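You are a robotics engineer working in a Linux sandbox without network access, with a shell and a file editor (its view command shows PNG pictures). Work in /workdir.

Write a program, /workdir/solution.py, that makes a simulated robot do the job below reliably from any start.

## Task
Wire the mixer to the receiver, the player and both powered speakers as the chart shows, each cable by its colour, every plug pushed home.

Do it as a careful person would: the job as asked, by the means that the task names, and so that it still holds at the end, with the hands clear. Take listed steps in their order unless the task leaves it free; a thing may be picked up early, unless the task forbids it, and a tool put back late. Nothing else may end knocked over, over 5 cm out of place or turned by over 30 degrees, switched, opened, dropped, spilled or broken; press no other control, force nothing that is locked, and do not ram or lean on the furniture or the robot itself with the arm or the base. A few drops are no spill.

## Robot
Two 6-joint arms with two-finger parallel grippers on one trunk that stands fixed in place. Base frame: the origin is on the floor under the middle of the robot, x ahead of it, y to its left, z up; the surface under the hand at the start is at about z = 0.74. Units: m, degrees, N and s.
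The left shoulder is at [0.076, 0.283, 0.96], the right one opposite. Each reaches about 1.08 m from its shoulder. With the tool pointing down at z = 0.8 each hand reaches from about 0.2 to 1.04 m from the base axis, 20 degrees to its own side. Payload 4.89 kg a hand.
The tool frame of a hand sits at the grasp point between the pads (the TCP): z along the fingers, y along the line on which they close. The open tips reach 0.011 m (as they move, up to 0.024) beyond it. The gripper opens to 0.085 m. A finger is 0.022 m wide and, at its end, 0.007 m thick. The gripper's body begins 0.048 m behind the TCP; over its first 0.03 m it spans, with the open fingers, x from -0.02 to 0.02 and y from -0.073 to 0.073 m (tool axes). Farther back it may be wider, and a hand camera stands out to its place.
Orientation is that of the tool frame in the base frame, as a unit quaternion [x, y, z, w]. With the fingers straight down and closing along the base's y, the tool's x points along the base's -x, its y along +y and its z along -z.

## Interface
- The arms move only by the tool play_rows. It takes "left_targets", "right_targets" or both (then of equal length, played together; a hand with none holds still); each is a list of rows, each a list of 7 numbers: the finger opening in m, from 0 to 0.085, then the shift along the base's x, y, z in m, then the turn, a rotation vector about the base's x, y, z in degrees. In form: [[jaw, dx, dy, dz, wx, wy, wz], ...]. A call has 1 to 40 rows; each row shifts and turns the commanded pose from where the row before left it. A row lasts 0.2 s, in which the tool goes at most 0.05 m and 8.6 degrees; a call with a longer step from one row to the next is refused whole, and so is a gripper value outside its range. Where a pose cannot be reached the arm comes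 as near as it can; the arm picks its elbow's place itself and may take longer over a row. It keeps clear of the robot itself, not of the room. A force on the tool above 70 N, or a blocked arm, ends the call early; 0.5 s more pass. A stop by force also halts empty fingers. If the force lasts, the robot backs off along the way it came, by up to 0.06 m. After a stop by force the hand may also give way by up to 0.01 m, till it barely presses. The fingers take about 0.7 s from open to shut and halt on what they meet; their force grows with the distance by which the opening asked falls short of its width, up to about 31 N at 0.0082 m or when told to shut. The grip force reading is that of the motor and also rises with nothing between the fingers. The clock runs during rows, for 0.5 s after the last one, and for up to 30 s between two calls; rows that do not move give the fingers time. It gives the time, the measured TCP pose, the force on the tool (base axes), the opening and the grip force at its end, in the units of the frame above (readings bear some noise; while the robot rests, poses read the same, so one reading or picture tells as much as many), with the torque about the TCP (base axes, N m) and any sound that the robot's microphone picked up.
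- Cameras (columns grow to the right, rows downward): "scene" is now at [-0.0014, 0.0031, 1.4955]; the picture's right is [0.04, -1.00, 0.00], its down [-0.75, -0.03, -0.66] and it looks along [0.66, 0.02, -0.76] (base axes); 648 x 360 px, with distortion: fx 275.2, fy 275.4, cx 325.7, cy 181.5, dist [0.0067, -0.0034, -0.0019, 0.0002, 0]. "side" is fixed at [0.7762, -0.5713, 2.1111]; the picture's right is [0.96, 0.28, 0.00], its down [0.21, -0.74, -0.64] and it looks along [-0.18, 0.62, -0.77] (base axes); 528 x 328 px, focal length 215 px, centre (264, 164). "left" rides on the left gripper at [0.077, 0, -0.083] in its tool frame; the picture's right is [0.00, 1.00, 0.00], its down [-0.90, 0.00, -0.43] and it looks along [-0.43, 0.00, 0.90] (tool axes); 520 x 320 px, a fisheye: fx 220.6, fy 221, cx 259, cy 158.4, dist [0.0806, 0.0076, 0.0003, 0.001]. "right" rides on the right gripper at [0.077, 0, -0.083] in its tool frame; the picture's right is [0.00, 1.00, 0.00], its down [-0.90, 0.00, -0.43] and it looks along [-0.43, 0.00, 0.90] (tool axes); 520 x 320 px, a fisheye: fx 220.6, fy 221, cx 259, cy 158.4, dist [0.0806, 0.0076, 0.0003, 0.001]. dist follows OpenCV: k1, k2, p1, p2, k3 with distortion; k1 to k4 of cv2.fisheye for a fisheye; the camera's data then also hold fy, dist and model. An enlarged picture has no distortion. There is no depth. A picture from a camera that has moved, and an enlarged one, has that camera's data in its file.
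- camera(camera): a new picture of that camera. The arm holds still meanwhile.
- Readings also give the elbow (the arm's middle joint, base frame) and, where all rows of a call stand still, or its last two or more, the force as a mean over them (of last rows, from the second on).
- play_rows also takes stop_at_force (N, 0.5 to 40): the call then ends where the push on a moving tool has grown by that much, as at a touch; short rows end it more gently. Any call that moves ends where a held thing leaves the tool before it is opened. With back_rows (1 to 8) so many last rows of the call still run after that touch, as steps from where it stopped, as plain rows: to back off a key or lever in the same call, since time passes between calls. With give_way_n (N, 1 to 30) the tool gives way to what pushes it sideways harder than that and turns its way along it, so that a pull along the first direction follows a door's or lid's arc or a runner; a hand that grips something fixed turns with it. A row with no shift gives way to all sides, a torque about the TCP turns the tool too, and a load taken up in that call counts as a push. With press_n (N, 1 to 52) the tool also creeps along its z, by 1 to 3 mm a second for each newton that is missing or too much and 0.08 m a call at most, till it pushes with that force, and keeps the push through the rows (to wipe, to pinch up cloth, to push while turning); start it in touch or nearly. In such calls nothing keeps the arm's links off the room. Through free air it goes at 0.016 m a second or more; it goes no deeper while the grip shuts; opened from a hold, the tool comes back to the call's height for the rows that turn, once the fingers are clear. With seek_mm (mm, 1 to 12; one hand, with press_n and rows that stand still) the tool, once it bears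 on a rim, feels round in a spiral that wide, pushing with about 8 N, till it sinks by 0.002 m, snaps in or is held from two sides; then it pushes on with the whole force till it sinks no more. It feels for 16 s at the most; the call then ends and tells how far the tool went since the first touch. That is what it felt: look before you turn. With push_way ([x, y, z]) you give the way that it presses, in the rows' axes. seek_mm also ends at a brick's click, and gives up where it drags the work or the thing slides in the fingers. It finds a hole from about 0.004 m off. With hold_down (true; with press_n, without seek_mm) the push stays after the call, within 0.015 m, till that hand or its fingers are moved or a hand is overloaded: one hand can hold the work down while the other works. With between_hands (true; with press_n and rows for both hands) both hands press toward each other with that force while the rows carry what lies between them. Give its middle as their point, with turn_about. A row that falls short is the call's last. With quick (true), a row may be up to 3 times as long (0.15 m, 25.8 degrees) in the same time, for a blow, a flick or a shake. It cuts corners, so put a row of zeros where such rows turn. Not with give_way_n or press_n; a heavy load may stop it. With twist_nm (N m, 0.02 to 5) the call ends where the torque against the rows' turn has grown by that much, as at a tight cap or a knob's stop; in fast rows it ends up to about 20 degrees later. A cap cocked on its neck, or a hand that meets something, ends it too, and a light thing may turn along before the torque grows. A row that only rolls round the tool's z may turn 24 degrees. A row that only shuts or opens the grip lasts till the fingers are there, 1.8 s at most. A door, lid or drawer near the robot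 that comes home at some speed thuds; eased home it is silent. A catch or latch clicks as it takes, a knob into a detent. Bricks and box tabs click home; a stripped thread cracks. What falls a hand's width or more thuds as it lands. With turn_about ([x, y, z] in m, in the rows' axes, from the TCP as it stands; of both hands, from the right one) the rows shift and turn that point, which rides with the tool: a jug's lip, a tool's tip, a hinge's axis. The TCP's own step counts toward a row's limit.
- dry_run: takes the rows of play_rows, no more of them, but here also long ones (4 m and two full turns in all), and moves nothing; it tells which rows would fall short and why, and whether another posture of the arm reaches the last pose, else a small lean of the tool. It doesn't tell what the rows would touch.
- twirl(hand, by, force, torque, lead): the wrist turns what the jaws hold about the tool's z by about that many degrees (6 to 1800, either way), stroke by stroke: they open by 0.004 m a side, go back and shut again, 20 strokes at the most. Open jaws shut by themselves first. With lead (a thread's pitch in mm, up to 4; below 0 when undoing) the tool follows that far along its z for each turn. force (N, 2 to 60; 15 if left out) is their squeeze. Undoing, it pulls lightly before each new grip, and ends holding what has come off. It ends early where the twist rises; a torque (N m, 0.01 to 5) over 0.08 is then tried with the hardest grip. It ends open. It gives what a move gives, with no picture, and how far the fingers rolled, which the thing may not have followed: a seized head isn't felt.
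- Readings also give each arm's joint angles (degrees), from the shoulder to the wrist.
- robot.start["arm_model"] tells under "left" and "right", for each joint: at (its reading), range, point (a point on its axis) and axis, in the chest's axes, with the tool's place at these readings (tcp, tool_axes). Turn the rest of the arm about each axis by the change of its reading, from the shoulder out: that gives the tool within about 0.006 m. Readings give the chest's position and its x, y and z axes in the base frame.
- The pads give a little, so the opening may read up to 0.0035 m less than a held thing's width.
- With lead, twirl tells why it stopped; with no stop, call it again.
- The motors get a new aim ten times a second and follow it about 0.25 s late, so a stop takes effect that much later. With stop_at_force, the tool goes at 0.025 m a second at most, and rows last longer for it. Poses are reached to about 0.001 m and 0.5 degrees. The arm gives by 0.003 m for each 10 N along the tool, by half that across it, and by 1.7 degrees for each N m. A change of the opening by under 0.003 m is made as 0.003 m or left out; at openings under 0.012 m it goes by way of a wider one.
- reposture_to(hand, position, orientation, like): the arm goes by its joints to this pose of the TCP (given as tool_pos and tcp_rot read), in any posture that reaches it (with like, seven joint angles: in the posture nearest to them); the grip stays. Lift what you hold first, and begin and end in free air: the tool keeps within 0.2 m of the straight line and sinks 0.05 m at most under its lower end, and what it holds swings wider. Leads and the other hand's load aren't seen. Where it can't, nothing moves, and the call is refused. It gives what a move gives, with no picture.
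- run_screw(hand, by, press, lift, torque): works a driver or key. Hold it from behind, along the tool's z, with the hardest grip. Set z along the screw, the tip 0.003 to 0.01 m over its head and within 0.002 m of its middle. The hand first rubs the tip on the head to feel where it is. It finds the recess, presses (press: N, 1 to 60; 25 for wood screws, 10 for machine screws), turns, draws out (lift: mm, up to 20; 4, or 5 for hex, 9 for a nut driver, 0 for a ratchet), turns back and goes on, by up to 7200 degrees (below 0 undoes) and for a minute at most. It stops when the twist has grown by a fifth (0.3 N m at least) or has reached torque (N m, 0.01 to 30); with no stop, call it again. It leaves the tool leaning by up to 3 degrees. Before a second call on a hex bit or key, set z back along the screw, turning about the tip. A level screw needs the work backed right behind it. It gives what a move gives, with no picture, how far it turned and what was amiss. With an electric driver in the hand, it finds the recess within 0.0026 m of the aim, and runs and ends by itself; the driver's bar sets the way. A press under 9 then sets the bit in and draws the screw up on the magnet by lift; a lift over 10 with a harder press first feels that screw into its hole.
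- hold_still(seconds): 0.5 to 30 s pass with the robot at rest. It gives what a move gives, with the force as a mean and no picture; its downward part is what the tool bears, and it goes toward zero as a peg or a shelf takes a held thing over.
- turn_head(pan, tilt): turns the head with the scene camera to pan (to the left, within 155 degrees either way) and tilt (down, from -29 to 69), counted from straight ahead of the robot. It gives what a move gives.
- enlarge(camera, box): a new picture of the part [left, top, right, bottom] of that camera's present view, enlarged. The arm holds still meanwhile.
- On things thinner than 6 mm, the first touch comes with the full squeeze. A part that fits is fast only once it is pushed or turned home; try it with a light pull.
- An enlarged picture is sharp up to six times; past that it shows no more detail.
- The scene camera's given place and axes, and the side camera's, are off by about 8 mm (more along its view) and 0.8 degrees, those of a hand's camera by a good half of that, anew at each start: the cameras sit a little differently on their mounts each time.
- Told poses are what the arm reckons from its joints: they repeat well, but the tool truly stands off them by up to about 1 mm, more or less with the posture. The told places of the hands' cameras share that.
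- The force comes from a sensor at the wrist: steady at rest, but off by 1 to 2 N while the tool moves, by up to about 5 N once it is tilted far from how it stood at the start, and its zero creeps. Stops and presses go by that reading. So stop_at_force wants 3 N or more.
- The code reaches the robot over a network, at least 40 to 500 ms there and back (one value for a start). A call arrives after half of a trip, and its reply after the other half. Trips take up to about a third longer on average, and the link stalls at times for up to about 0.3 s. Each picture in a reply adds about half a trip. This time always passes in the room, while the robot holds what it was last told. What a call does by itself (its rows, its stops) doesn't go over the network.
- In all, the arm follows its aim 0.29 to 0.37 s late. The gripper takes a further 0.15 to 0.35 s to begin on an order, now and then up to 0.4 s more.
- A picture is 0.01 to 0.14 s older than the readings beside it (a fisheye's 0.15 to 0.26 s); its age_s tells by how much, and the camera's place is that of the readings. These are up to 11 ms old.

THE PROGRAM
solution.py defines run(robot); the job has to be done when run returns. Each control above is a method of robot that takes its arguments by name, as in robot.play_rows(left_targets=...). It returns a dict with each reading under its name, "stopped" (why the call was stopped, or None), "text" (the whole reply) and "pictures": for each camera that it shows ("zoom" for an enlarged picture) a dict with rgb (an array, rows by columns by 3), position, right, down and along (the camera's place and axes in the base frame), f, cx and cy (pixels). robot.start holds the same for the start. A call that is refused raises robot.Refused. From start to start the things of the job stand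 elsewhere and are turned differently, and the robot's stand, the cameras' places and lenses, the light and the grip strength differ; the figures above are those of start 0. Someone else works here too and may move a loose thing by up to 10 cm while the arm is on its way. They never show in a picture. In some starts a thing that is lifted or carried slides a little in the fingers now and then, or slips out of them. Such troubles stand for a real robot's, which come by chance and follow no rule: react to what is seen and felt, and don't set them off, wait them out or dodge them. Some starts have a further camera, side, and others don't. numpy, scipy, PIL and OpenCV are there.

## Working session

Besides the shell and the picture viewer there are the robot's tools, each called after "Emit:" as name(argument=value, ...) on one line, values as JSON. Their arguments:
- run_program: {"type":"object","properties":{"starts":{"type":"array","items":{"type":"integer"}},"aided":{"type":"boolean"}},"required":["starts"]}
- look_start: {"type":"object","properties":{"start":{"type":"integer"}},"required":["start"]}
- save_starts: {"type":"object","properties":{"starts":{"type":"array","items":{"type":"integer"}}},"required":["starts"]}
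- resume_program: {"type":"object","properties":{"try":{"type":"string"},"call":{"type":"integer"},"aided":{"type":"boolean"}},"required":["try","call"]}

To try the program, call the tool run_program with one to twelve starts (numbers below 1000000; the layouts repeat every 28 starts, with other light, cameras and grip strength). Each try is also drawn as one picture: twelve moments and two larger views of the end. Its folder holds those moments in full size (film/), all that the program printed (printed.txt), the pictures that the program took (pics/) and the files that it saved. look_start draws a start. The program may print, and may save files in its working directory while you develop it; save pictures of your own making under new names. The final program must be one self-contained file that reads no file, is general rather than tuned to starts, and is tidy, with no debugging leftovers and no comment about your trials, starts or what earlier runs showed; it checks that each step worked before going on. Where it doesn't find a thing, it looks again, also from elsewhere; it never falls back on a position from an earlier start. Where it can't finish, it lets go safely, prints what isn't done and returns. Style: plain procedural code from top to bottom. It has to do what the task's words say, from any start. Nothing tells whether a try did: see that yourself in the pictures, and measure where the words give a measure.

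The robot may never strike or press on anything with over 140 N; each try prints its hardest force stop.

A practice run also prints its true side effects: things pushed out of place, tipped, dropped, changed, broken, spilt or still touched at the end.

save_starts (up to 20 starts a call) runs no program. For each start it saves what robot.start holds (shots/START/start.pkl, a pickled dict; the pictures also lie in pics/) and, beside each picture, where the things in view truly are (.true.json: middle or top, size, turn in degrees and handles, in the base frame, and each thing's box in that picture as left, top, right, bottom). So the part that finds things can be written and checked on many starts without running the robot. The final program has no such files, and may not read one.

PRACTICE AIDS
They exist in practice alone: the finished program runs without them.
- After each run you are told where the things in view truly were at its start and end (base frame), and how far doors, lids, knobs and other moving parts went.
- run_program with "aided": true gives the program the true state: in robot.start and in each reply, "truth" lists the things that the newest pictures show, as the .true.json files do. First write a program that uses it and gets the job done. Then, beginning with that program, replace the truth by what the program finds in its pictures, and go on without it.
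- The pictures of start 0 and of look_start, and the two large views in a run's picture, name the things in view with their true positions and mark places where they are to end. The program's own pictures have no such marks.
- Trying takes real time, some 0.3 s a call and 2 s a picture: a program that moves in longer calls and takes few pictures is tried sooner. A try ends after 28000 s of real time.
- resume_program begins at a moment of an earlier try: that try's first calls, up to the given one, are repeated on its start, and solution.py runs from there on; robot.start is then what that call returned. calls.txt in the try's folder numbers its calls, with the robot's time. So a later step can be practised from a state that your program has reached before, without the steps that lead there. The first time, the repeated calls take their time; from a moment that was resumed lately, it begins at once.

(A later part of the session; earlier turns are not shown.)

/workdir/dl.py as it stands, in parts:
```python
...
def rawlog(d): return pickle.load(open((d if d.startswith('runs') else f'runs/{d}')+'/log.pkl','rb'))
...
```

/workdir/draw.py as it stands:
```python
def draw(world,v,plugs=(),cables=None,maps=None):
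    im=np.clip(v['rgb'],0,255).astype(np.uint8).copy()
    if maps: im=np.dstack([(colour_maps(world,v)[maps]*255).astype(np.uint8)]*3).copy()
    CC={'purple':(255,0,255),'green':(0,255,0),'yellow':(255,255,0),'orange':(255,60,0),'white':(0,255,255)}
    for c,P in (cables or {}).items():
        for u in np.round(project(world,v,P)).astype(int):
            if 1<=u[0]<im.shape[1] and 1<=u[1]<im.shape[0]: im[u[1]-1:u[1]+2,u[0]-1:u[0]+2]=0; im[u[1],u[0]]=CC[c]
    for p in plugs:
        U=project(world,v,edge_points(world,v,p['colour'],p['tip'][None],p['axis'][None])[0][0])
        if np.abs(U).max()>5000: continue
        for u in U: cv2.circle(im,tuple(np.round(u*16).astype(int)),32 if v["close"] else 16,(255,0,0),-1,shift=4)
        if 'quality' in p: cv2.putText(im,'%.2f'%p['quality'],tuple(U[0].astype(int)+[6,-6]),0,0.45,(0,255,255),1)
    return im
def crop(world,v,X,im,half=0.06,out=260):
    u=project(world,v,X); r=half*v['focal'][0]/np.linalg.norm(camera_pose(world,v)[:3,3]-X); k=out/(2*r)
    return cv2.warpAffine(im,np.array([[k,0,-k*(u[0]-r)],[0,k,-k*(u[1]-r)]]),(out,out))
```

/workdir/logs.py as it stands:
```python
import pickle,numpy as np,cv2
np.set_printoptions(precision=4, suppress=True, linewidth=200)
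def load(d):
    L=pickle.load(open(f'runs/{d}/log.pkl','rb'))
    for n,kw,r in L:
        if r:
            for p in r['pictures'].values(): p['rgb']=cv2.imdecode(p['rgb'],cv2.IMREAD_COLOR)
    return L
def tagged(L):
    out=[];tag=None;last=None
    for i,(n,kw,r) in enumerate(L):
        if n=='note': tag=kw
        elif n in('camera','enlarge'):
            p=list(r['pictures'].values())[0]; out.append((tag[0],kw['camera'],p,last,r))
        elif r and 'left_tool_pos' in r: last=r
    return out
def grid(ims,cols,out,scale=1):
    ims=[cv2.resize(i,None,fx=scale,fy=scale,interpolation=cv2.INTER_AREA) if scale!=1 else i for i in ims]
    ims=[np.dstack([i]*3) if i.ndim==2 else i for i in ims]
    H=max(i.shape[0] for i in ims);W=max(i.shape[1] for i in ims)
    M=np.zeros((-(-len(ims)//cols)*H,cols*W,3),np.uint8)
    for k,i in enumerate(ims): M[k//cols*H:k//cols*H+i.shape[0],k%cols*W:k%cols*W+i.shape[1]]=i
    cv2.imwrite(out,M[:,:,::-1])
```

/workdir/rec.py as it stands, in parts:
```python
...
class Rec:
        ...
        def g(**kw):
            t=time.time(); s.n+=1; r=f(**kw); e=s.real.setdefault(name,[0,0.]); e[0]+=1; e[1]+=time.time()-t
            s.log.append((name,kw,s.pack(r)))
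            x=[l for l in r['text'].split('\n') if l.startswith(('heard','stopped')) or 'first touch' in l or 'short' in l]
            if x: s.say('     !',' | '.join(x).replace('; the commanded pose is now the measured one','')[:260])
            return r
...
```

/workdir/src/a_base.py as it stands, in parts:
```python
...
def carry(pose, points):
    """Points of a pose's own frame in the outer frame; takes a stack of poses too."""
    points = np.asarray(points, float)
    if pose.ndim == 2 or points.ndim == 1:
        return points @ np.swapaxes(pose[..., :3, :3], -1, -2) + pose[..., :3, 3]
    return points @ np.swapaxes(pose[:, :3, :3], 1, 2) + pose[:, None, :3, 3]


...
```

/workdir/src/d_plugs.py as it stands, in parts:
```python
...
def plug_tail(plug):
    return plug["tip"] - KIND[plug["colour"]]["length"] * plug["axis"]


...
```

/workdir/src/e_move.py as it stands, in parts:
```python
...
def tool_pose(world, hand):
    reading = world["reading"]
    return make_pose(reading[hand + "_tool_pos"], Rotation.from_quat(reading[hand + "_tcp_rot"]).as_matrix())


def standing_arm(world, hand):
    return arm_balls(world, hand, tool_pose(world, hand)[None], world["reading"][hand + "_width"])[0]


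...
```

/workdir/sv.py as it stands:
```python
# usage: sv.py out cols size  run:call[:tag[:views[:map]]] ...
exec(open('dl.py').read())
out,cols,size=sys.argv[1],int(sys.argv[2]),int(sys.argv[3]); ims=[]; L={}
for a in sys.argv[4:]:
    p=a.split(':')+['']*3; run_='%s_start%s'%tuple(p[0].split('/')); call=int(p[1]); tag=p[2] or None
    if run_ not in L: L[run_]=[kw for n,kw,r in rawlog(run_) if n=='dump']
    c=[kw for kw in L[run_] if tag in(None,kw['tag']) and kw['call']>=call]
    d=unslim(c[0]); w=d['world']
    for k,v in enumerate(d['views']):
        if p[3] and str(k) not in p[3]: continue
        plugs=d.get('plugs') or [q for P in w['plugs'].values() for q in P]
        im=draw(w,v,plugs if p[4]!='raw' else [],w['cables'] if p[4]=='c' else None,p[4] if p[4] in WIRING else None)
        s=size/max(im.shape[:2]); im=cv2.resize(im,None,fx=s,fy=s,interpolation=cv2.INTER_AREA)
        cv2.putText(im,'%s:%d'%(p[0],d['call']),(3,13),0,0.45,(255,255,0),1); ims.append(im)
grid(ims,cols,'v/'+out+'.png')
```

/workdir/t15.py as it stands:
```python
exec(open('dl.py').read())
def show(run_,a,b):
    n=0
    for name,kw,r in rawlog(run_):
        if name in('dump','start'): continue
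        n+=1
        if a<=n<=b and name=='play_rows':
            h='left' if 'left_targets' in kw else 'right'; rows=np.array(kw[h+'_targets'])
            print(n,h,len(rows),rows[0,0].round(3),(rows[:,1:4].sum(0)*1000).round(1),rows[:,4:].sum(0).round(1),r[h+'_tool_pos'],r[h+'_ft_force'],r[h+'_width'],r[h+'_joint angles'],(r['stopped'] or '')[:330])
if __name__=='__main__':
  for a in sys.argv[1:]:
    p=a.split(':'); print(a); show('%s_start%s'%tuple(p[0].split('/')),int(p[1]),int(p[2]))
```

```bash
cd /workdir && python3 sv.py a 3 420 012/6:220:survey:012:c 012/6:262:survey:012:c && python3 t15.py 012/18:210:222 012/17:314:324 012/13:305:310 | cut -c1-260
```

```text
012/18:210:222
210 left 3 0.0 [0. 0. 0.] [0. 0. 0.] [0.659, 0.2656, 0.767] [-0.7, 0.3, 0.9] 0.0173 [5.5, 50.3, 0.0, 72.1, 89.2, 99.0, -13.6] 
211 left 2 0.0 [ 6.3 -2.5 29.9] [0. 0. 0.] [0.6652, 0.2629, 0.7964] [-1.2, 0.8, -0.1] 0.0173 [5.7, 49.0, 0.0, 69.6, 85.4, 98.9, -13.5] 
212 left 33 0.0 [  49.2 -123.7   15.8] [ -35.8 -101.1 -122. ] [0.7129, 0.1402, 0.8132] [-1.2, -1.8, 2.7] 0.0173 [1.1, 45.4, 0.0, 112.9, 201.0, 56.7, -152.6] 
214 right 6 0.085 [ 67.5 -52.3 -95.1] [  7.4   1.  -15.7] [0.7253, 0.0599, 0.9741] [-2.0, -0.9, -0.6] 0.0851 [20.6, 40.0, 0.0, 65.8, 116.6, 70.5, -76.1] 
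216 left 3 0.0 [10.7 -3.3 -3.8] [-0.1 -6.3  4.8] [0.7167, 0.1381, 0.8134] [-2.8, 0.5, 4.0] 0.0173 [2.4, 47.2, 0.0, 112.9, 208.1, 60.4, -149.6] stopped in row 3 (left hand): the force on the tool changed by as much as was asked; the commanded pose now lies on t
217 left 3 0.0 [0. 0. 0.] [0. 0. 0.] [0.7263, 0.1425, 0.8191] [-6.2, 0.9, 2.7] 0.0173 [1.9, 47.9, 0.0, 111.9, 209.8, 60.0, -148.5] stopped in row 3 (left hand): it sank and bears again, or is held from two sides; the commanded pose is now the measured one
218 left 4 0.0 [-15.   0.   0.] [0. 0. 0.] [0.7133, 0.1421, 0.8181] [-0.3, -1.7, 0.7] 0.0173 [2.0, 47.5, 0.0, 114.1, 211.9, 60.1, -148.2] 
220 right 2 0.085 [2.7 4.7 6.7] [-0.2 -0.1 -0.7] [0.7283, 0.0641, 0.9808] [-1.6, -0.8, -0.9] 0.0851 [20.9, 40.4, 0.0, 64.1, 115.6, 70.6, -75.3] 
222 left 3 0.0 [11.2 -4.3 -7.5] [-0.  -0.4  0.8] [0.7177, 0.1394, 0.8146] [-3.2, -0.2, 3.7] 0.0173 [2.6, 47.8, 0.0, 113.0, 210.5, 61.1, -147.7] stopped in row 3 (left hand): the force on the tool changed by as much as was asked; the commanded pose now lies on 
012/17:314:324
314 left 21 0.0 [  58.8 -114.9   -4.3] [ 35.6 -87.2 -31.5] [0.663, 0.0309, 0.8069] [-0.4, -1.2, 5.6] 0.0183 [20.2, 47.3, 0.0, 112.1, 210.2, 84.6, -144.7] 
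316 right 13 0.085 [ 182.5  -54.4 -101.6] [  9.7 -15.5  66. ] [0.7133, -0.0743, 0.9525] [-1.9, 0.0, 1.4] 0.0853 [6.4, 34.9, 0.0, 77.3, 107.0, 55.6, -59.2] 
318 left 3 0.0 [12.3  1.2 -0.1] [ 0.  -2.5 -0.4] [0.6719, 0.0323, 0.8088] [-1.8, -1.0, 5.7] 0.0183 [19.8, 48.4, 0.0, 111.1, 212.2, 84.5, -145.9] stopped in row 3 (left hand): the force on the tool changed by as much as was asked; the commanded pose now lies on
319 left 3 0.0 [0. 0. 0.] [0. 0. 0.] [0.678, 0.0327, 0.8199] [-8.4, 3.8, 4.5] 0.0183 [20.2, 47.3, 0.0, 110.4, 210.8, 86.1, -146.4] 
320 left 5 0.0 [-15.8  -0.    0. ] [0. 0. 0.] [0.6651, 0.0314, 0.8198] [1.1, -1.9, 3.9] 0.0183 [20.8, 46.8, 0.0, 112.2, 212.0, 86.7, -146.0] 
322 right 2 0.085 [ 0.1 -4.4 11.8] [ 1.2  0.1 -1.7] [0.713, -0.0786, 0.9646] [-1.2, 0.6, 0.9] 0.0853 [5.7, 33.5, 0.0, 78.3, 107.6, 54.4, -57.9] 
324 left 3 0.0 [  9.9   0.1 -14.1] [ 0.  -1.6  0.4] [0.6697, 0.0313, 0.8077] [-2.2, -1.3, 5.4] 0.0183 [20.7, 49.1, 0.0, 111.1, 214.0, 86.8, -146.4] stopped in row 3 (left hand): the force on the tool changed by as much as was asked; the commanded pose now lies
012/13:305:310
306 right 8 0.085 [100.2  12.5  43.6] [-35.4 -16.1  11.9] [0.6866, 0.031, 0.9532] [1.2, -0.5, 1.5] 0.0853 [17.9, 31.5, 0.0, 91.7, 148.8, 64.9, -132.3] 
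308 left 3 0.0 [13.4 -2.1 -3.5] [ 0.  -4.5  2.9] [0.7178, 0.1355, 0.8116] [-0.4, 0.4, 7.6] 0.0188 [2.8, 46.4, 0.0, 112.2, 204.1, 60.7, -149.7] stopped in row 3 (left hand): the force on the tool changed by as much as was asked; the commanded pose now lies on t
309 left 3 0.0 [0. 0. 0.] [0. 0. 0.] [0.7282, 0.141, 0.8198] [-3.6, 0.5, 6.2] 0.0183 [2.6, 48.5, 0.0, 111.8, 212.3, 61.8, -145.1] stopped in row 3 (left hand): it sank and bears again, or is held from two sides; the commanded pose is now the measured one
310 left 5 0.0 [-15.5  -0.1   0. ] [0. 0. 0.] [0.7148, 0.1408, 0.8196] [3.2, -1.0, 2.2] 0.0183 [2.6, 48.2, 0.0, 113.9, 214.5, 61.6, -145.1] 
```

View /workdir/v/a.png

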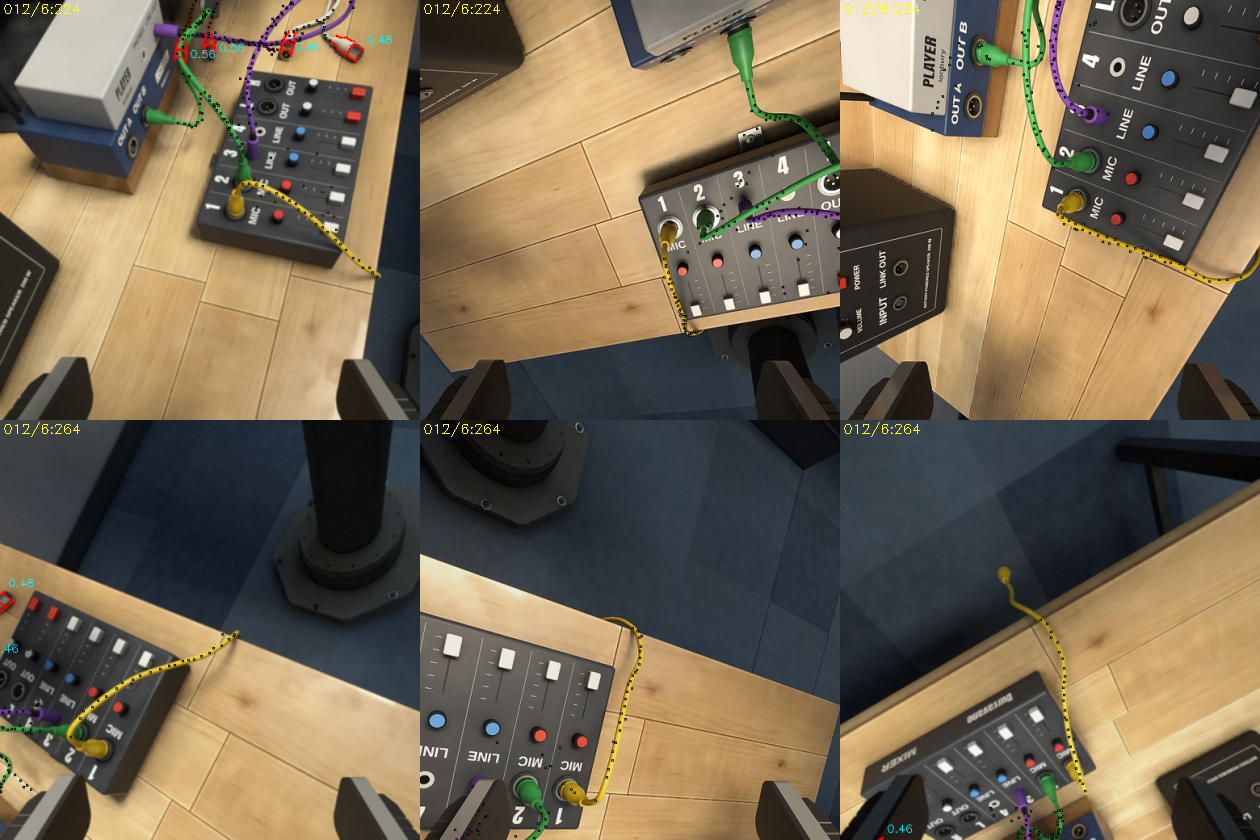

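```bash
cd /workdir && cat > t30.py <<'EOF'
exec(open('dl.py').read()); np.set_printoptions(precision=3,suppress=True,linewidth=200)
import glob
for d in sorted(glob.glob('runs/%s_start*'%sys.argv[1])):
    n=0; w=None; prev=None
    for name,kw,r in rawlog(d):
        if name=='dump': w=kw['world']; continue
        if name=='start': continue
        n+=1
        if name=='play_rows' and 'seek_mm' in kw and abs(kw['push_way'][2])<0.5:
            h='left' if 'left_targets' in kw else 'right'
            W={**w,'reading':r}; T=tool_pose(W,h); B=standing_arm(W,h); best=(9,)
            for s,p in W['seated'].items():
                for k in np.arange(0,0.041,0.005):
                    q=plug_tail(p)-k*p['axis']; g=np.linalg.norm(B[:,:3]-q,axis=1)-B[:,3]-0.0025
                    sc=g.min()+k*0.3
                    if sc<best[0]: best=(sc,s,round(k,3),round(g.min(),4),carry(np.linalg.inv(T),plug_tail(p)))
            if best[0]<0.02: print(d[-8:],n,h[0],'touch' if prev['stopped'] else '     ','snap' if 'snap' in ' '.join(re.findall('heard:.*',r['text'])) else '    ',*best[1:],T[:3,2].round(2),T[:3,0].round(2))
        if name=='play_rows': prev=r
EOF
python3 t30.py 012
```

```text
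2_start0 145 l       snap LINE 3 0.04 0.0004 [-0.083 -0.008 -0.086] [ 0.6  -0.27 -0.75] [0.8  0.16 0.58]
2_start0 245 l       snap MIC 2 0.03 -0.0032 [-0.074  0.002 -0.096] [ 0.66 -0.32 -0.68] [0.75 0.26 0.61]
2_start1 144 l            LINE 3 0.04 0.0044 [-0.083 -0.006 -0.081] [ 0.54 -0.41 -0.73] [0.84 0.27 0.47]
_start11 211 l touch snap MIC 2 0.0 0.0091 [-0.068  0.015 -0.093] [ 0.73 -0.54 -0.41] [0.68 0.57 0.46]
_start13 216 l            LINE 3 0.03 -0.0069 [-0.068 -0.009 -0.079] [ 0.68 -0.38 -0.63] [0.73 0.31 0.6 ]
_start13 226 l            LINE 3 0.035 -0.0102 [-0.063 -0.007 -0.082] [ 0.69 -0.27 -0.68] [0.73 0.21 0.65]
_start13 232 l touch      LINE 3 0.01 -0.0061 [-0.058 -0.008 -0.085] [ 0.72 -0.25 -0.65] [0.7  0.23 0.68]
_start13 255 l       snap MIC 2 0.03 0.0069 [-0.075 -0.038 -0.101] [ 0.58 -0.42 -0.69] [0.81 0.28 0.51]
_start13 309 l touch      MIC 1 0.025 -0.0104 [-0.054 -0.026 -0.091] [ 0.67 -0.5  -0.54] [0.74 0.47 0.48]
_start13 335 l       snap MIC 2 0.03 -0.0087 [-0.071 -0.002 -0.095] [ 0.71 -0.28 -0.65] [0.71 0.29 0.65]
_start17 254 l       snap LINE OUT 0.02 0.0098 [ 0.009  0.073 -0.042] [ 0.47  0.11 -0.88] [ 0.88 -0.06  0.47]
_start17 319 l touch      MIC 2 0.025 -0.0121 [-0.063 -0.002 -0.08 ] [ 0.72 -0.34 -0.6 ] [0.69 0.34 0.64]
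_start17 325 l touch      MIC 1 0.04 -0.0155 [-0.052 -0.03  -0.092] [ 0.76 -0.3  -0.58] [0.65 0.31 0.69]
_start17 352 l            MIC 2 0.04 -0.007 [-0.077 -0.002 -0.087] [ 0.65 -0.25 -0.71] [0.76 0.21 0.62]
_start18 118 l            LINE 3 0.035 -0.005 [-0.075 -0.002 -0.087] [ 0.64 -0.36 -0.67] [0.77 0.27 0.59]
_start18 217 l touch      MIC 1 0.015 -0.01 [-0.056 -0.022 -0.088] [ 0.65 -0.52 -0.56] [0.76 0.43 0.49]
_start18 223 l touch      MIC 1 0.015 -0.009 [-0.057 -0.023 -0.087] [ 0.64 -0.51 -0.57] [0.77 0.43 0.48]
_start18 229 l touch      MIC 1 0.015 -0.0129 [-0.053 -0.021 -0.087] [ 0.68 -0.5  -0.54] [0.74 0.46 0.5 ]
_start18 254 l touch      MIC 1 0.04 -0.0147 [-0.06  -0.021 -0.087] [ 0.6  -0.54 -0.59] [0.8  0.4  0.45]
_start18 260 l touch      MIC 1 0.015 -0.0088 [-0.057 -0.021 -0.087] [ 0.63 -0.51 -0.58] [0.78 0.42 0.47]
_start18 266 l touch      MIC 1 0.015 -0.0086 [-0.058 -0.021 -0.086] [ 0.64 -0.52 -0.56] [0.76 0.43 0.48]
_start18 291 l touch      MIC 1 0.04 -0.0147 [-0.06  -0.021 -0.087] [ 0.6  -0.54 -0.59] [0.8  0.4  0.45]
_start18 297 l touch      MIC 1 0.04 -0.0111 [-0.064 -0.022 -0.084] [ 0.6  -0.49 -0.63] [0.8  0.37 0.47]
_start18 303 l touch      MIC 1 0.035 -0.011 [-0.061 -0.026 -0.084] [ 0.63 -0.45 -0.63] [0.78 0.4  0.49]
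2_start2 199 r       snap LINE 3 0.04 0.007 [-0.086 -0.008 -0.084] [ 0.55 -0.41 -0.72] [0.83 0.3  0.47]
_start20 215 l       snap MIC 2 0.035 -0.0017 [-0.078  0.    -0.088] [ 0.63 -0.32 -0.71] [0.78 0.25 0.58]
2_start4 325 l       snap MIC 1 0.03 0.0017 [-0.076 -0.028 -0.099] [ 0.59 -0.43 -0.69] [0.81 0.28 0.52]
```

```bash
cd /workdir && cat t25.py; python3 sv.py a 3 420 012/4:96:survey:012:c 012/13:356:held:01 012/13:360:held:1 012/13:385:review:012 && python3 t15.py 012/13:352:368 | cut -c1-230; grep -A22 '^\[346 ' runs/012_start13/trace.txt | cut -c1-220
```

```text
exec(open('dl.py').read()); R.quiet=True
for run_ in sorted(glob.glob('runs/009*')):
    w=unslim([kw['world'] for n,kw,_ in rawlog(run_) if n=='dump'][0]); w['cables']={}; w['plugs']={}; out=[]
    for c in WIRING:
        for s in WIRING[c]:
            p={'colour':c,'tip':carry(w['devices']['mixer'],[0,0.3,KIND[c]['radius']-MIXER_HEIGHT]),'axis':AHEAD}; o=''
            for h in HANDS:
                for lean in WORKING_LEANS:
                    g={**min(plug_grips(w,p,KIND[c]['depth']+0.004,[lean]),key=lambda g:g['cost']),'plug':p}
                    x=seat_poses(w,h,as_held(g,g['pose']),s)[1].min(); o+='-' if np.isinf(x) else str(min(9,int(x)))
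                o+='/'
            out.append(o[:-1]); w['seated'][s]=seated_plug(w,c,s)
    print(run_[14:].ljust(2),w['devices']['mixer'][:2,3].round(2),' '.join(out))
print([s for c in WIRING for s in WIRING[c]])
012/13:352:368
352 left 25 0.085 [-89.4 545.  242.5] [-29.9  70.5 181.1] [0.4003, 0.5594, 1.0998] [1.2, 0.0, 1.3] 0.0853 [-43.6, -20.6, 0.0, 113.0, 92.6, 90.1, -23.4] 
353 right 24 0.0 [ 69.2 179.8  55.1] [-64.3 -64.4  54.5] [0.6118, 0.026, 0.8488] [1.3, -0.2, -1.4] 0.0176 [40.1, 42.2, 0.0, 99.3, 170.3, 127.7, 47.6] 
355 left 18 0.085 [ 277.9 -290.1 -247.2] [-67.3  85.2  47.3] [0.6775, 0.2692, 0.8536] [1.4, 1.2, 2.4] 0.0853 [-19.2, 52.8, 0.0, 77.0, 46.3, 29.2, 34.4] 
357 right 3 0.0 [  1.5  -1.8 -12.1] [ 1.9  5.7 -0. ] [0.6132, 0.0237, 0.8362] [1.0, -0.4, -1.0] 0.0176 [38.4, 41.3, 0.0, 98.8, 165.1, 122.4, 48.6] 
358 right 3 0.0 [0. 0. 0.] [0. 0. 0.] [0.6186, 0.0222, 0.8272] [2.4, -1.3, -0.1] 0.0172 [38.5, 43.6, 0.0, 99.6, 172.4, 124.1, 45.9] stopped in row 3 (right hand): it sank and bears again, or is held from two sides; the commanded p
359 right 19 0.0 [-0.2  0.6 -0.1] [-0.7 -0.2 -0.6] [0.6191, 0.0234, 0.8223] [2.8, -2.8, 21.0] 0.0181 [39.0, 44.9, 0.0, 99.2, 173.9, 125.8, 45.6] 
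360 right 7 0.0 [ 0.   0.  26.2] [0. 0. 0.] [0.6181, 0.0227, 0.8379] [2.2, -0.4, -1.7] 0.0181 [38.7, 42.7, 0.0, 99.5, 171.2, 124.8, 45.9] 
362 left 2 0.085 [  2.6  -1.9 -11.2] [ 0.1 -0.1  1.1] [0.68, 0.2673, 0.8425] [1.4, 0.6, 2.7] 0.0853 [-19.1, 53.5, 0.0, 77.7, 47.9, 28.1, 34.7] 
364 right 27 0.0 [  -9.9 -274.3  -42.5] [-21.9  68.8  53.9] [0.571, 0.0215, 0.8689] [4.4, -1.0, -1.6] 0.0181 [41.7, 36.4, 0.0, 104.6, 167.7, 126.6, 49.5] stopped in row 3 (right hand): the force on the tool changed by as much as w
365 right 3 0.0 [ 47.1   1.2 -31.1] [ 0.3 -0.   0.5] [0.6177, 0.0244, 0.8378] [1.4, -0.5, -1.3] 0.0181 [38.7, 42.6, 0.0, 99.5, 171.1, 124.3, 45.6] 
366 right 21 0.0 [  -9.5 -276.   -42.5] [-22.2  68.3  53.7] [0.5743, 0.0222, 0.8652] [7.4, -2.0, -3.1] 0.0181 [41.4, 36.8, 0.0, 104.3, 167.8, 126.1, 49.5] stopped in row 3 (right hand): the force on the tool changed by as much as 
367 right 3 0.0 [ 43.4   2.2 -27.4] [ 0.1 -0.2  0.9] [0.6161, 0.0254, 0.8378] [1.3, -0.2, -1.1] 0.0181 [38.9, 42.6, 0.0, 99.8, 171.9, 124.3, 45.0] 
368 right 29 0.0 [  -7.9 -277.   -42.5] [-22.6  68.3  53.1] [0.5999, 0.0237, 0.9041] [5.4, -1.0, -6.4] 0.0181 [39.9, 34.6, 0.0, 100.6, 163.4, 125.4, 46.3] stopped in row 3 (right hand): the force on the tool changed by as much as 
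[346 1629s] gender share 0.013
[346 1629s] face white [-0.052 -0.178 -0.04 ] True male
[346 1629s] direct 4.8
[346 1629s] GO white OUTL R 4.8 46 [-0.093 -0.185 -0.04 ] [-0.1  1.   0. ] [-0.1   0.69 -0.72] 0.032
[348 1642s] check 0.42 [-0.307  1.229 -0.   ]
[349 1645s] reached [-0.059  0.033 -0.435] [1.2, -1.1, 1.9]
[350 1647s] shut 0.0176 25.4 [2.4, -1.1, 4.3]
[353 1689s] brought OUT L 2.5 [ 0.68 -0.22 -0.69]
[356 1709s] held 0.49/0.32 [-1.645  0.277  1.558] 1.9 0.0176 [2.0, -0.3, -1.3]
[358 1711s]      ! the right tool went since the first touch: [0.0045, -0.0015, -0.006] | stopped in row 3 (right hand): it sank and bears again, or is held from two sides
[358 1721s] pushed 22 [ 7.5 -1.8  9.3] 0.4 [2.4, -1.3, -0.1]
[359 1726s] rocked [ 8.9 -1.3  4.8] [2.8, -2.8, 21.0]
[363 1730s] held 0.35/0.36 [  0.336  -1.187 -12.828] 30.5 0.0181 [2.2, -0.2, -1.8]
[363 1730s] push: no room [-0.005] [-0.022]
[363 1730s] bring failed inf True
[363 1730s] bring failed inf True
[363 1730s] bring failed inf True
[364 1730s]      ! stopped in row 3 (right hand): the force on the tool changed by as much as was asked; the commanded pose now lies on the row's line, as far along as the tool got
[366 1737s]      ! stopped in row 3 (right hand): the force on the tool changed by as much as was asked; the commanded pose now lies on the row's line, as far along as the tool got
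[368 1743s]      ! stopped in row 3 (right hand): the force on the tool changed by as much as was asked; the commanded pose now lies on the row's line, as far along as the tool got
[370 1750s]      ! stopped in row 3 (right hand): the force on the tool changed by as much as was asked; the commanded pose now lies on the row's line, as far along as the tool got
[372 1756s]      ! stopped in row 3 (right hand): the force on the tool changed by as much as was asked; the commanded pose now lies on the row's line, as far along as the tool got
[374 1764s]      ! stopped in row 3 (right hand): the force on the tool changed by as much as was asked; the commanded pose now lies on the row's line, as far along as the tool got
[376 1770s]      ! stopped in row 2 (right hand): the force on the tool changed by as much as was asked; the commanded pose now lies on the row's line, as far along as the tool got
[378 1776s]      ! stopped in row 2 (right hand): the force on the tool changed by as much as was asked; the commanded pose now lies on the row's line, as far along as the tool got
[380 1781s]      ! stopped in row 3 (right hand): the force on the tool changed by as much as was asked; the commanded pose now lies on the row's line, as far along as the tool got
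```

View /workdir/v/a.png

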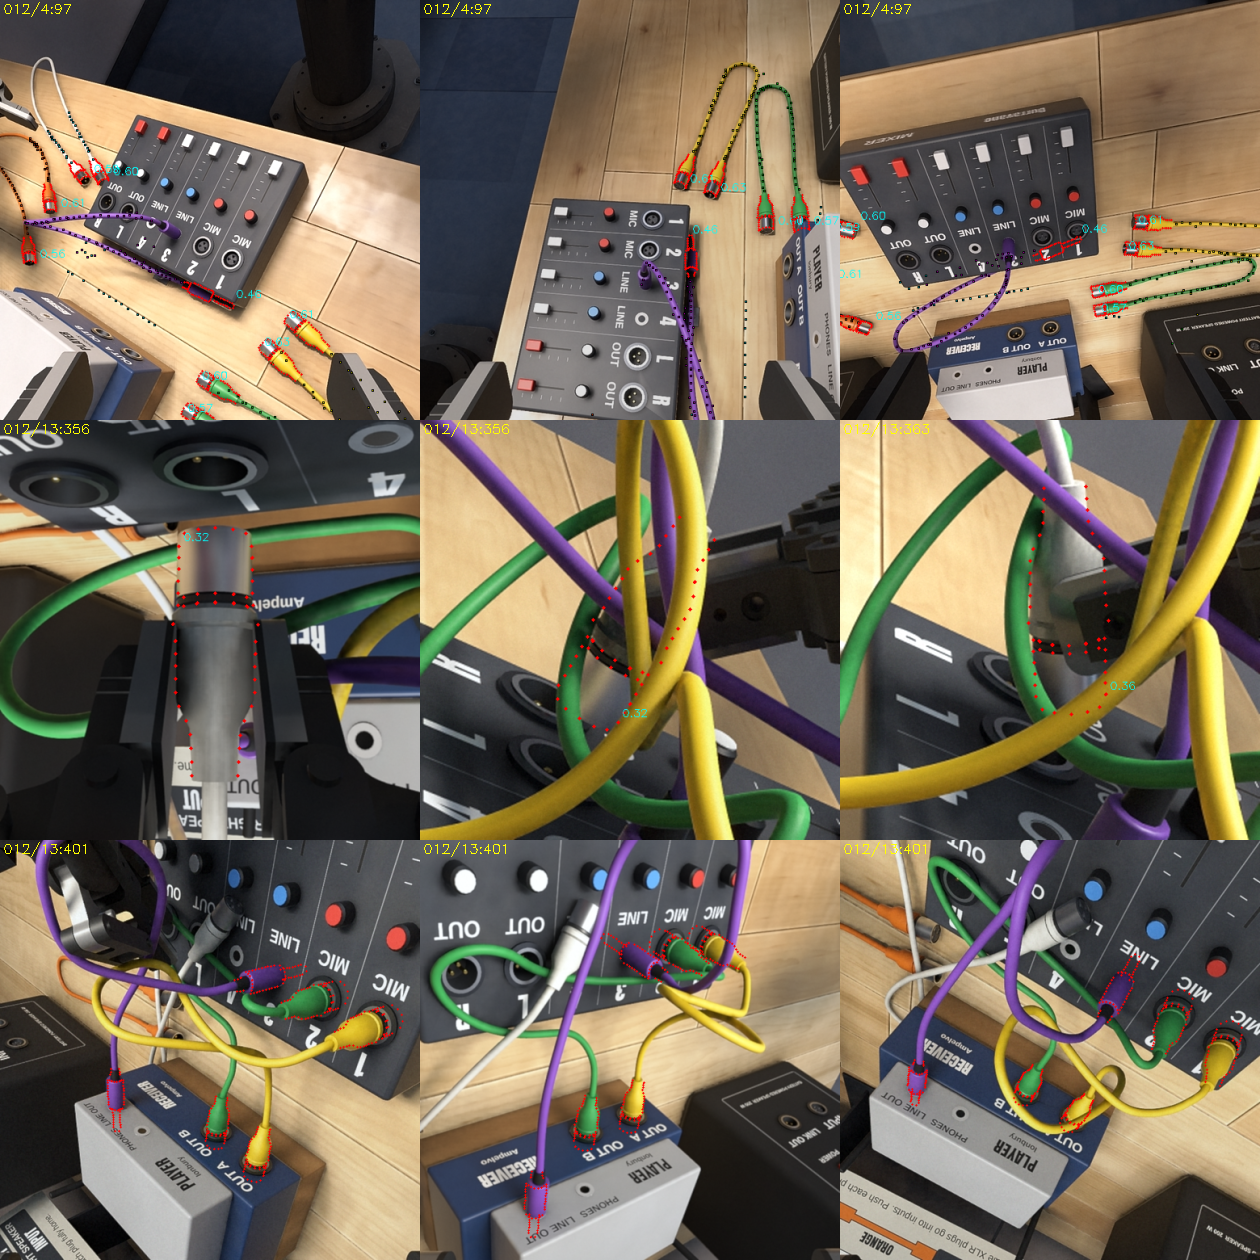

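```bash
cd /workdir && python3 t15.py 012/16:315:336 012/13:382:396 012/4:98:102 012/4:187:190| cut -c1-190; ls runs/012_start16/film | tail -4; python3 sv.py a 3 420 012/16:335:review:012 012/15:288:held:01 012/15:292:held:1; sed -n '/^\[279 /,$p' runs/012_start15/trace.txt | cut -c1-170 | head -36
```

```text
012/16:315:336
315 left 2 0.0 [ 4.6 -5.7 29.5] [0. 0. 0.] [0.6203, 0.3017, 0.7958] [-1.2, -0.3, 1.8] 0.0176 [8.6, 41.8, 0.0, 85.9, 98.1, 114.5, -36.1] 
316 left 40 0.0 [177.8  83.9  52.8] [ -25.7 -159.2  130.9] [0.796, 0.3852, 0.8473] [-6.3, 0.8, -0.1] 0.0172 [3.7, 50.3, 0.0, 99.4, 200.0, 127.3, 121.7] 
317 left 5 0.0 [17.8  8.4  5.3] [-10.4 -17.    8.9] [0.8143, 0.3936, 0.8533] [-7.4, 0.4, -1.2] 0.0172 [3.3, 54.4, 0.0, 95.7, 208.3, 128.7, 137.9] 
319 left 3 0.0 [13.7  3.1 -1.1] [ 0.  -1.8 -3.5] [0.827, 0.3961, 0.852] [-7.6, -0.3, -0.8] 0.0172 [2.1, 55.9, 0.0, 94.6, 212.3, 124.9, 134.5] 
320 left 3 0.0 [0. 0. 0.] [0. 0. 0.] [0.8466, 0.393, 0.8519] [-8.4, 1.8, 0.2] 0.0176 [3.5, 57.6, 0.0, 88.8, 205.4, 129.8, 137.5] stopped in row 3 (left hand): it sank and bears again, or is 
321 left 3 0.027 [0. 0. 0.] [0. 0. 0.] [0.8467, 0.3931, 0.8515] [-7.4, 0.7, -0.9] 0.0268 [3.4, 57.7, 0.0, 88.9, 205.9, 129.5, 137.2] 
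322 left 5 0.027 [-112.   -95.5   66.8] [0. 0. 0.] [0.7877, 0.3426, 0.8848] [-5.4, 1.5, -4.3] 0.0268 [8.8, 50.3, 0.0, 98.4, 205.4, 134.1, 140.9] stopped in row 3 (left hand): the force on th
323 left 2 0.027 [10.5  8.9 -5.9] [0. 0. 0.] [0.7981, 0.3509, 0.881] [-7.2, -0.2, -1.7] 0.0268 [7.9, 51.6, 0.0, 96.7, 205.9, 133.5, 140.0] 
324 left 9 0.027 [ 0.1  0.6 -2.1] [ 31.3  27.1 -17.8] [0.7982, 0.3522, 0.8785] [-6.8, 2.7, 0.5] 0.0268 [7.7, 51.3, 0.0, 97.0, 204.8, 133.1, 95.7] 
325 left 4 0.027 [-63.5 -54.6  39.8] [0. 0. 0.] [0.735, 0.2984, 0.9179] [-6.2, 3.0, 0.4] 0.0268 [14.1, 43.2, 0.0, 105.3, 201.2, 138.4, 101.1] 
326 left 24 0.027 [ 23.7 303.1  71. ] [-70.   45.9 -46.7] [0.7389, 0.36, 0.93] [-1.7, 3.7, -2.1] 0.0268 [4.1, 30.0, 0.0, 107.6, 174.1, 120.3, 80.2] stopped in row 8 (left hand): the force on
327 left 5 0.027 [ -2.4 -42.7  -7.7] [ -1.6 -19.4  10. ] [0.7377, 0.3198, 0.9209] [-0.9, 9.7, -3.9] 0.0268 [10.8, 38.1, 0.0, 107.3, 192.3, 132.0, 95.2] 
328 left 25 0.027 [ 21.  281.7  68. ] [-71.8  35.6 -42.2] [0.7406, 0.3254, 0.9417] [-2.3, 7.8, -3.5] 0.0268 [10.7, 36.5, 0.0, 106.2, 189.3, 133.6, 95.0] stopped in row 2 (left hand): the for
329 left 2 0.027 [ -2.9  -5.6 -20.8] [-1.2 -0.1 -1.1] [0.7372, 0.3185, 0.9211] [-2.9, 7.3, -2.2] 0.0268 [10.8, 38.0, 0.0, 107.4, 192.1, 131.8, 95.4] 
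330 left 27 0.027 [ 21.5 283.   67.8] [-71.5  35.3 -42.4] [0.74, 0.3247, 0.9401] [-1.8, 7.3, -3.0] 0.0268 [10.7, 36.4, 0.0, 106.4, 189.2, 133.3, 95.2] stopped in row 2 (left hand): the force
331 left 2 0.027 [ -2.8  -6.2 -19. ] [-1.2 -0.3 -1.1] [0.7364, 0.3182, 0.9218] [-2.4, 7.4, -1.4] 0.0268 [10.8, 37.8, 0.0, 107.7, 192.2, 131.4, 95.6] 
332 left 22 0.027 [ 31.7 277.2  81.3] [-60.7  36.6 -60.5] [0.7411, 0.3634, 0.9349] [-3.2, -0.7, -1.5] 0.0268 [2.7, 28.3, 0.0, 106.7, 169.3, 116.9, 75.5] stopped in row 7 (left hand): the for
333 left 4 0.027 [ -2.7 -27.9  -8. ] [ -1.4 -14.7   9.4] [0.7377, 0.3361, 0.9278] [-4.8, 2.5, 0.8] 0.0268 [7.3, 33.1, 0.0, 108.7, 184.4, 124.4, 88.9] 
334 left 24 0.027 [ 30.4 259.3  75.3] [-60.6  27.1 -56.2] [0.7682, 0.5954, 1.0028] [0.0, 0.5, -0.1] 0.0268 [-40.0, 36.5, 0.0, 71.0, 83.4, 39.3, -19.0] 
335 left 3 0.085 [0. 0. 0.] [0. 0. 0.] [0.7682, 0.5953, 1.0028] [0.0, 0.6, 0.1] 0.0847 [-40.0, 36.5, 0.0, 71.0, 83.4, 39.3, -18.9] 
012/13:382:396
382 right 3 0.0 [  0.    0.  -60.1] [0. 0. 0.] [0.6055, 0.0359, 0.8252] [2.5, -0.6, -0.3] 0.0181 [39.0, 43.8, 0.0, 102.8, 181.1, 120.6, 43.1] stopped in row 1 (right hand): the force on the 
383 right 3 0.027 [0. 0. 0.] [0. 0. 0.] [0.6054, 0.0358, 0.8253] [2.1, -0.6, -0.3] 0.0267 [39.0, 43.8, 0.0, 102.8, 181.2, 120.6, 43.1] 
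384 right 3 0.027 [-49.    6.2  53.6] [0. 0. 0.] [0.5763, 0.0372, 0.8587] [8.3, -3.3, -1.8] 0.026 [41.1, 38.3, 0.0, 105.5, 176.5, 122.1, 45.9] stopped in row 2 (right hand): the force on the
385 right 2 0.027 [ 10.4  -1.5 -10.7] [0. 0. 0.] [0.5857, 0.038, 0.8479] [2.3, -0.6, -0.4] 0.0267 [40.4, 40.1, 0.0, 104.7, 178.4, 121.5, 44.6] 
386 right 9 0.027 [ 1.  -2.3  0.1] [-31.4   4.5  31.5] [0.5891, 0.0343, 0.8482] [10.5, -3.7, -0.4] 0.0252 [40.2, 40.2, 0.0, 104.6, 178.2, 121.9, 0.1] 
387 right 3 0.027 [-32.7   7.7  30.7] [0. 0. 0.] [0.5857, 0.0326, 0.8578] [11.2, -3.6, -1.0] 0.0252 [40.6, 39.0, 0.0, 104.5, 176.0, 123.1, 1.4] stopped in row 1 (right hand): the force on th
388 right 2 0.027 [ 10.4  -1.8 -10.6] [0. 0. 0.] [0.5926, 0.0328, 0.8477] [3.0, -0.3, -1.0] 0.0265 [40.0, 40.4, 0.0, 104.0, 177.4, 122.2, 0.4] 
389 right 9 0.027 [ 3.5 -2.  -0.5] [-31.7   5.3  31.2] [0.5988, 0.03, 0.8473] [9.2, -1.7, 0.0] 0.0256 [39.7, 40.9, 0.0, 103.2, 177.0, 123.0, -44.5] 
390 right 3 0.027 [-42.4  12.   31.6] [0. 0. 0.] [0.5965, 0.0295, 0.8531] [10.5, -1.5, -0.9] 0.0256 [40.1, 40.3, 0.0, 103.3, 176.2, 124.1, -43.7] stopped in row 1 (right hand): the force on 
391 right 2 0.027 [ 10.5  -2.1 -10.5] [0. 0. 0.] [0.6032, 0.0283, 0.8425] [3.3, -0.3, -0.3] 0.0267 [39.4, 41.7, 0.0, 102.8, 177.5, 123.2, -44.5] 
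392 right 17 0.027 [ 3.8 -0.9  0.1] [ 83.9 -17.  -84.2] [0.607, 0.0279, 0.8424] [2.4, -0.3, -0.5] 0.0267 [39.4, 42.1, 0.0, 102.0, 176.7, 123.8, 75.7] 
393 left 20 0.085 [-77.5   1.9 154. ] [  35.3 -112.5  -23.7] [0.6018, 0.2691, 0.9961] [2.2, -0.6, 2.2] 0.0853 [-18.6, 5.6, 0.0, 120.8, 129.4, 41.3, -3.5] 
395 right 20 0.027 [  -5.4 -106.9  166.6] [23.6 14.9 55.1] [0.5973, 0.0271, 0.8857] [4.2, 0.5, -6.2] 0.0265 [40.1, 36.7, 0.0, 102.6, 170.7, 124.7, 76.4] stopped in row 3 (right hand): the fo
396 right 3 0.027 [  9.8   0.8 -43.3] [ 0.8 -0.4  0.3] [0.6059, 0.0283, 0.8436] [1.6, -0.2, -0.4] 0.0267 [39.4, 42.0, 0.0, 102.6, 178.2, 123.6, 75.5] 
012/4:98:102
98 left 19 0.024 [ 189.8   -5.4 -238. ] [-69.5   1.2 -81.5] [0.7382, 0.1849, 0.8282] [-0.9, 0.9, 0.0] 0.0239 [-8.4, 49.7, 0.0, 77.0, 90.6, 35.4, -132.6] 
99 left 14 0.024 [ -9.7 -40.2 -21.8] [-0.6  0.1 -0.3] [0.7291, 0.1453, 0.8074] [-1.3, 2.2, 2.2] 0.0239 [-5.4, 51.4, 0.0, 78.6, 95.8, 33.3, -130.0] 
100 left 3 0.0 [0. 0. 0.] [0. 0. 0.] [0.7294, 0.1445, 0.8063] [-0.6, 0.2, 0.0] 0.0 [-5.3, 51.5, 0.0, 78.6, 96.0, 33.2, -129.9] 
101 left 3 0.018 [0. 0. 0.] [0. 0. 0.] [0.7297, 0.1445, 0.8071] [-0.4, 0.0, 1.8] 0.018 [-5.4, 51.5, 0.0, 78.6, 95.9, 33.1, -129.9] 
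102 left 3 0.018 [10.2 38.8 24.3] [0. 0. 0.] [0.7396, 0.1834, 0.8306] [-0.9, 0.2, -0.7] 0.018 [-8.3, 50.2, 0.0, 75.7, 88.3, 35.0, -134.2] 
012/4:187:190
187 left 15 0.024 [ 151.2   54.6 -210.8] [-11.8  34.5 -69. ] [0.7401, 0.1429, 0.8525] [-0.5, -0.5, -1.1] 0.0245 [8.5, 45.4, 0.0, 67.5, 101.2, 80.5, -91.3] 
188 left 14 0.024 [-10.8  -6.7 -44.9] [0.2 0.2 0.3] [0.7302, 0.136, 0.8085] [-0.1, 0.6, 0.6] 0.0245 [9.1, 47.4, 0.0, 70.8, 106.3, 80.4, -90.1] 
189 left 3 0.0 [0. 0. 0.] [0. 0. 0.] [0.7306, 0.1362, 0.8076] [1.4, 0.7, -0.7] 0.0 [9.1, 47.5, 0.0, 70.8, 106.4, 80.4, -90.1] 
190 left 3 0.018 [0. 0. 0.] [0. 0. 0.] [0.7307, 0.1359, 0.8083] [1.5, 0.5, 1.0] 0.0187 [9.1, 47.4, 0.0, 70.8, 106.4, 80.5, -90.1] 
08_1059s.png
09_1344s.png
10_1584s.png
11_1868s.png
[279 1484s] survey [ 0.061  0.169 -0.032] 3 {'white': [0.52], 'orange': [0.49, 0.37]}
[279 1484s] direct 5.2
[279 1484s] GO white leftINPUT L 5.2 46 [ 0.178  0.196 -0.043] [ 0.7  0.7 -0.1] [ 0.49  0.35 -0.8 ] 0.032
[282 1527s] check 0.49 [ 0.083 -1.205  0.236]
[283 1530s] reached [0.416 0.078 0.278] [-0.9, -0.8, 0.3]
[284 1532s] shut 0.0172 38.6 [-0.8, -0.8, 0.3]
[286 1543s] brought left INPUT 1.9 [ 0.7  -0.58 -0.42]
[289 1577s] held 0.43/0.38 [ 1.451  0.537 -0.626] 3.6 0.0172 [0.3, -0.5, -0.7]
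[291 1579s]      ! the left tool went since the first touch: [0.0015, -0.0017, 0.0006]
[291 1597s] pushed 22 [-13.3  -1.5  -0.3] 3.1 [-9.2, 1.0, -9.9]
[295 1600s] held 0.35/0.46 [ 3.652 -2.442 -5.413] 15.2 0.0172 [0.6, -0.4, -0.4]
[295 1600s] push: no room [-0.069] [-0.069]
[295 1600s] bring failed inf True
[295 1600s] bring failed inf True
[295 1600s] bring failed inf True
[297 1612s] laid [-0.036  0.294 -0.038] [0.5  0.87 0.  ] True
[307 1683s] survey [-0.042  0.199 -0.032] 3 {'white': [0.6], 'orange': [0.49, 0.37]}
[307 1683s] direct 9.8
[307 1683s] GO white leftINPUT L 9.8 56 [-0.066  0.297 -0.04 ] [-0.7  0.8  0. ] [-0.45  0.35 -0.82] 0.032
[309 1700s] check 0.45 [ 1.004 -0.56  -0.054]
[310 1704s] reached [-0.39   0.478 -0.621] [-0.1, -0.2, 0.6]
[311 1706s] shut 0.0172 38.8 [0.2, -0.3, 0.7]
[314 1725s] brought left INPUT 5.8 [ 0.56  0.76 -0.34]
[317 1762s] held 0.47/0.39 [1.458 0.915 0.065] 3.8 0.0172 [-1.6, -2.7, 0.3]
[317 1762s] push: no room [0.005] [-0.006]
[317 1762s] bring failed inf True
[317 1762s] bring failed inf True
[317 1762s] bring failed inf True
[320 1806s] laid [ 0.115  0.186 -0.037] [ 0.5  -0.87 -0.  ] True
[323 1811s]      ! heard: thud
[329 1864s] review left INPUT 0.01 0.4
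[335 1896s] review LINE 3 0.58 -0.8
[335 1896s] review LINE OUT 0.61 -1.5
[335 1896s] review OUT B 0.47 -1.0
[335 1896s] review MIC 2 0.56 1.1
[335 1896s] review MIC 1 0.61 0.2
```

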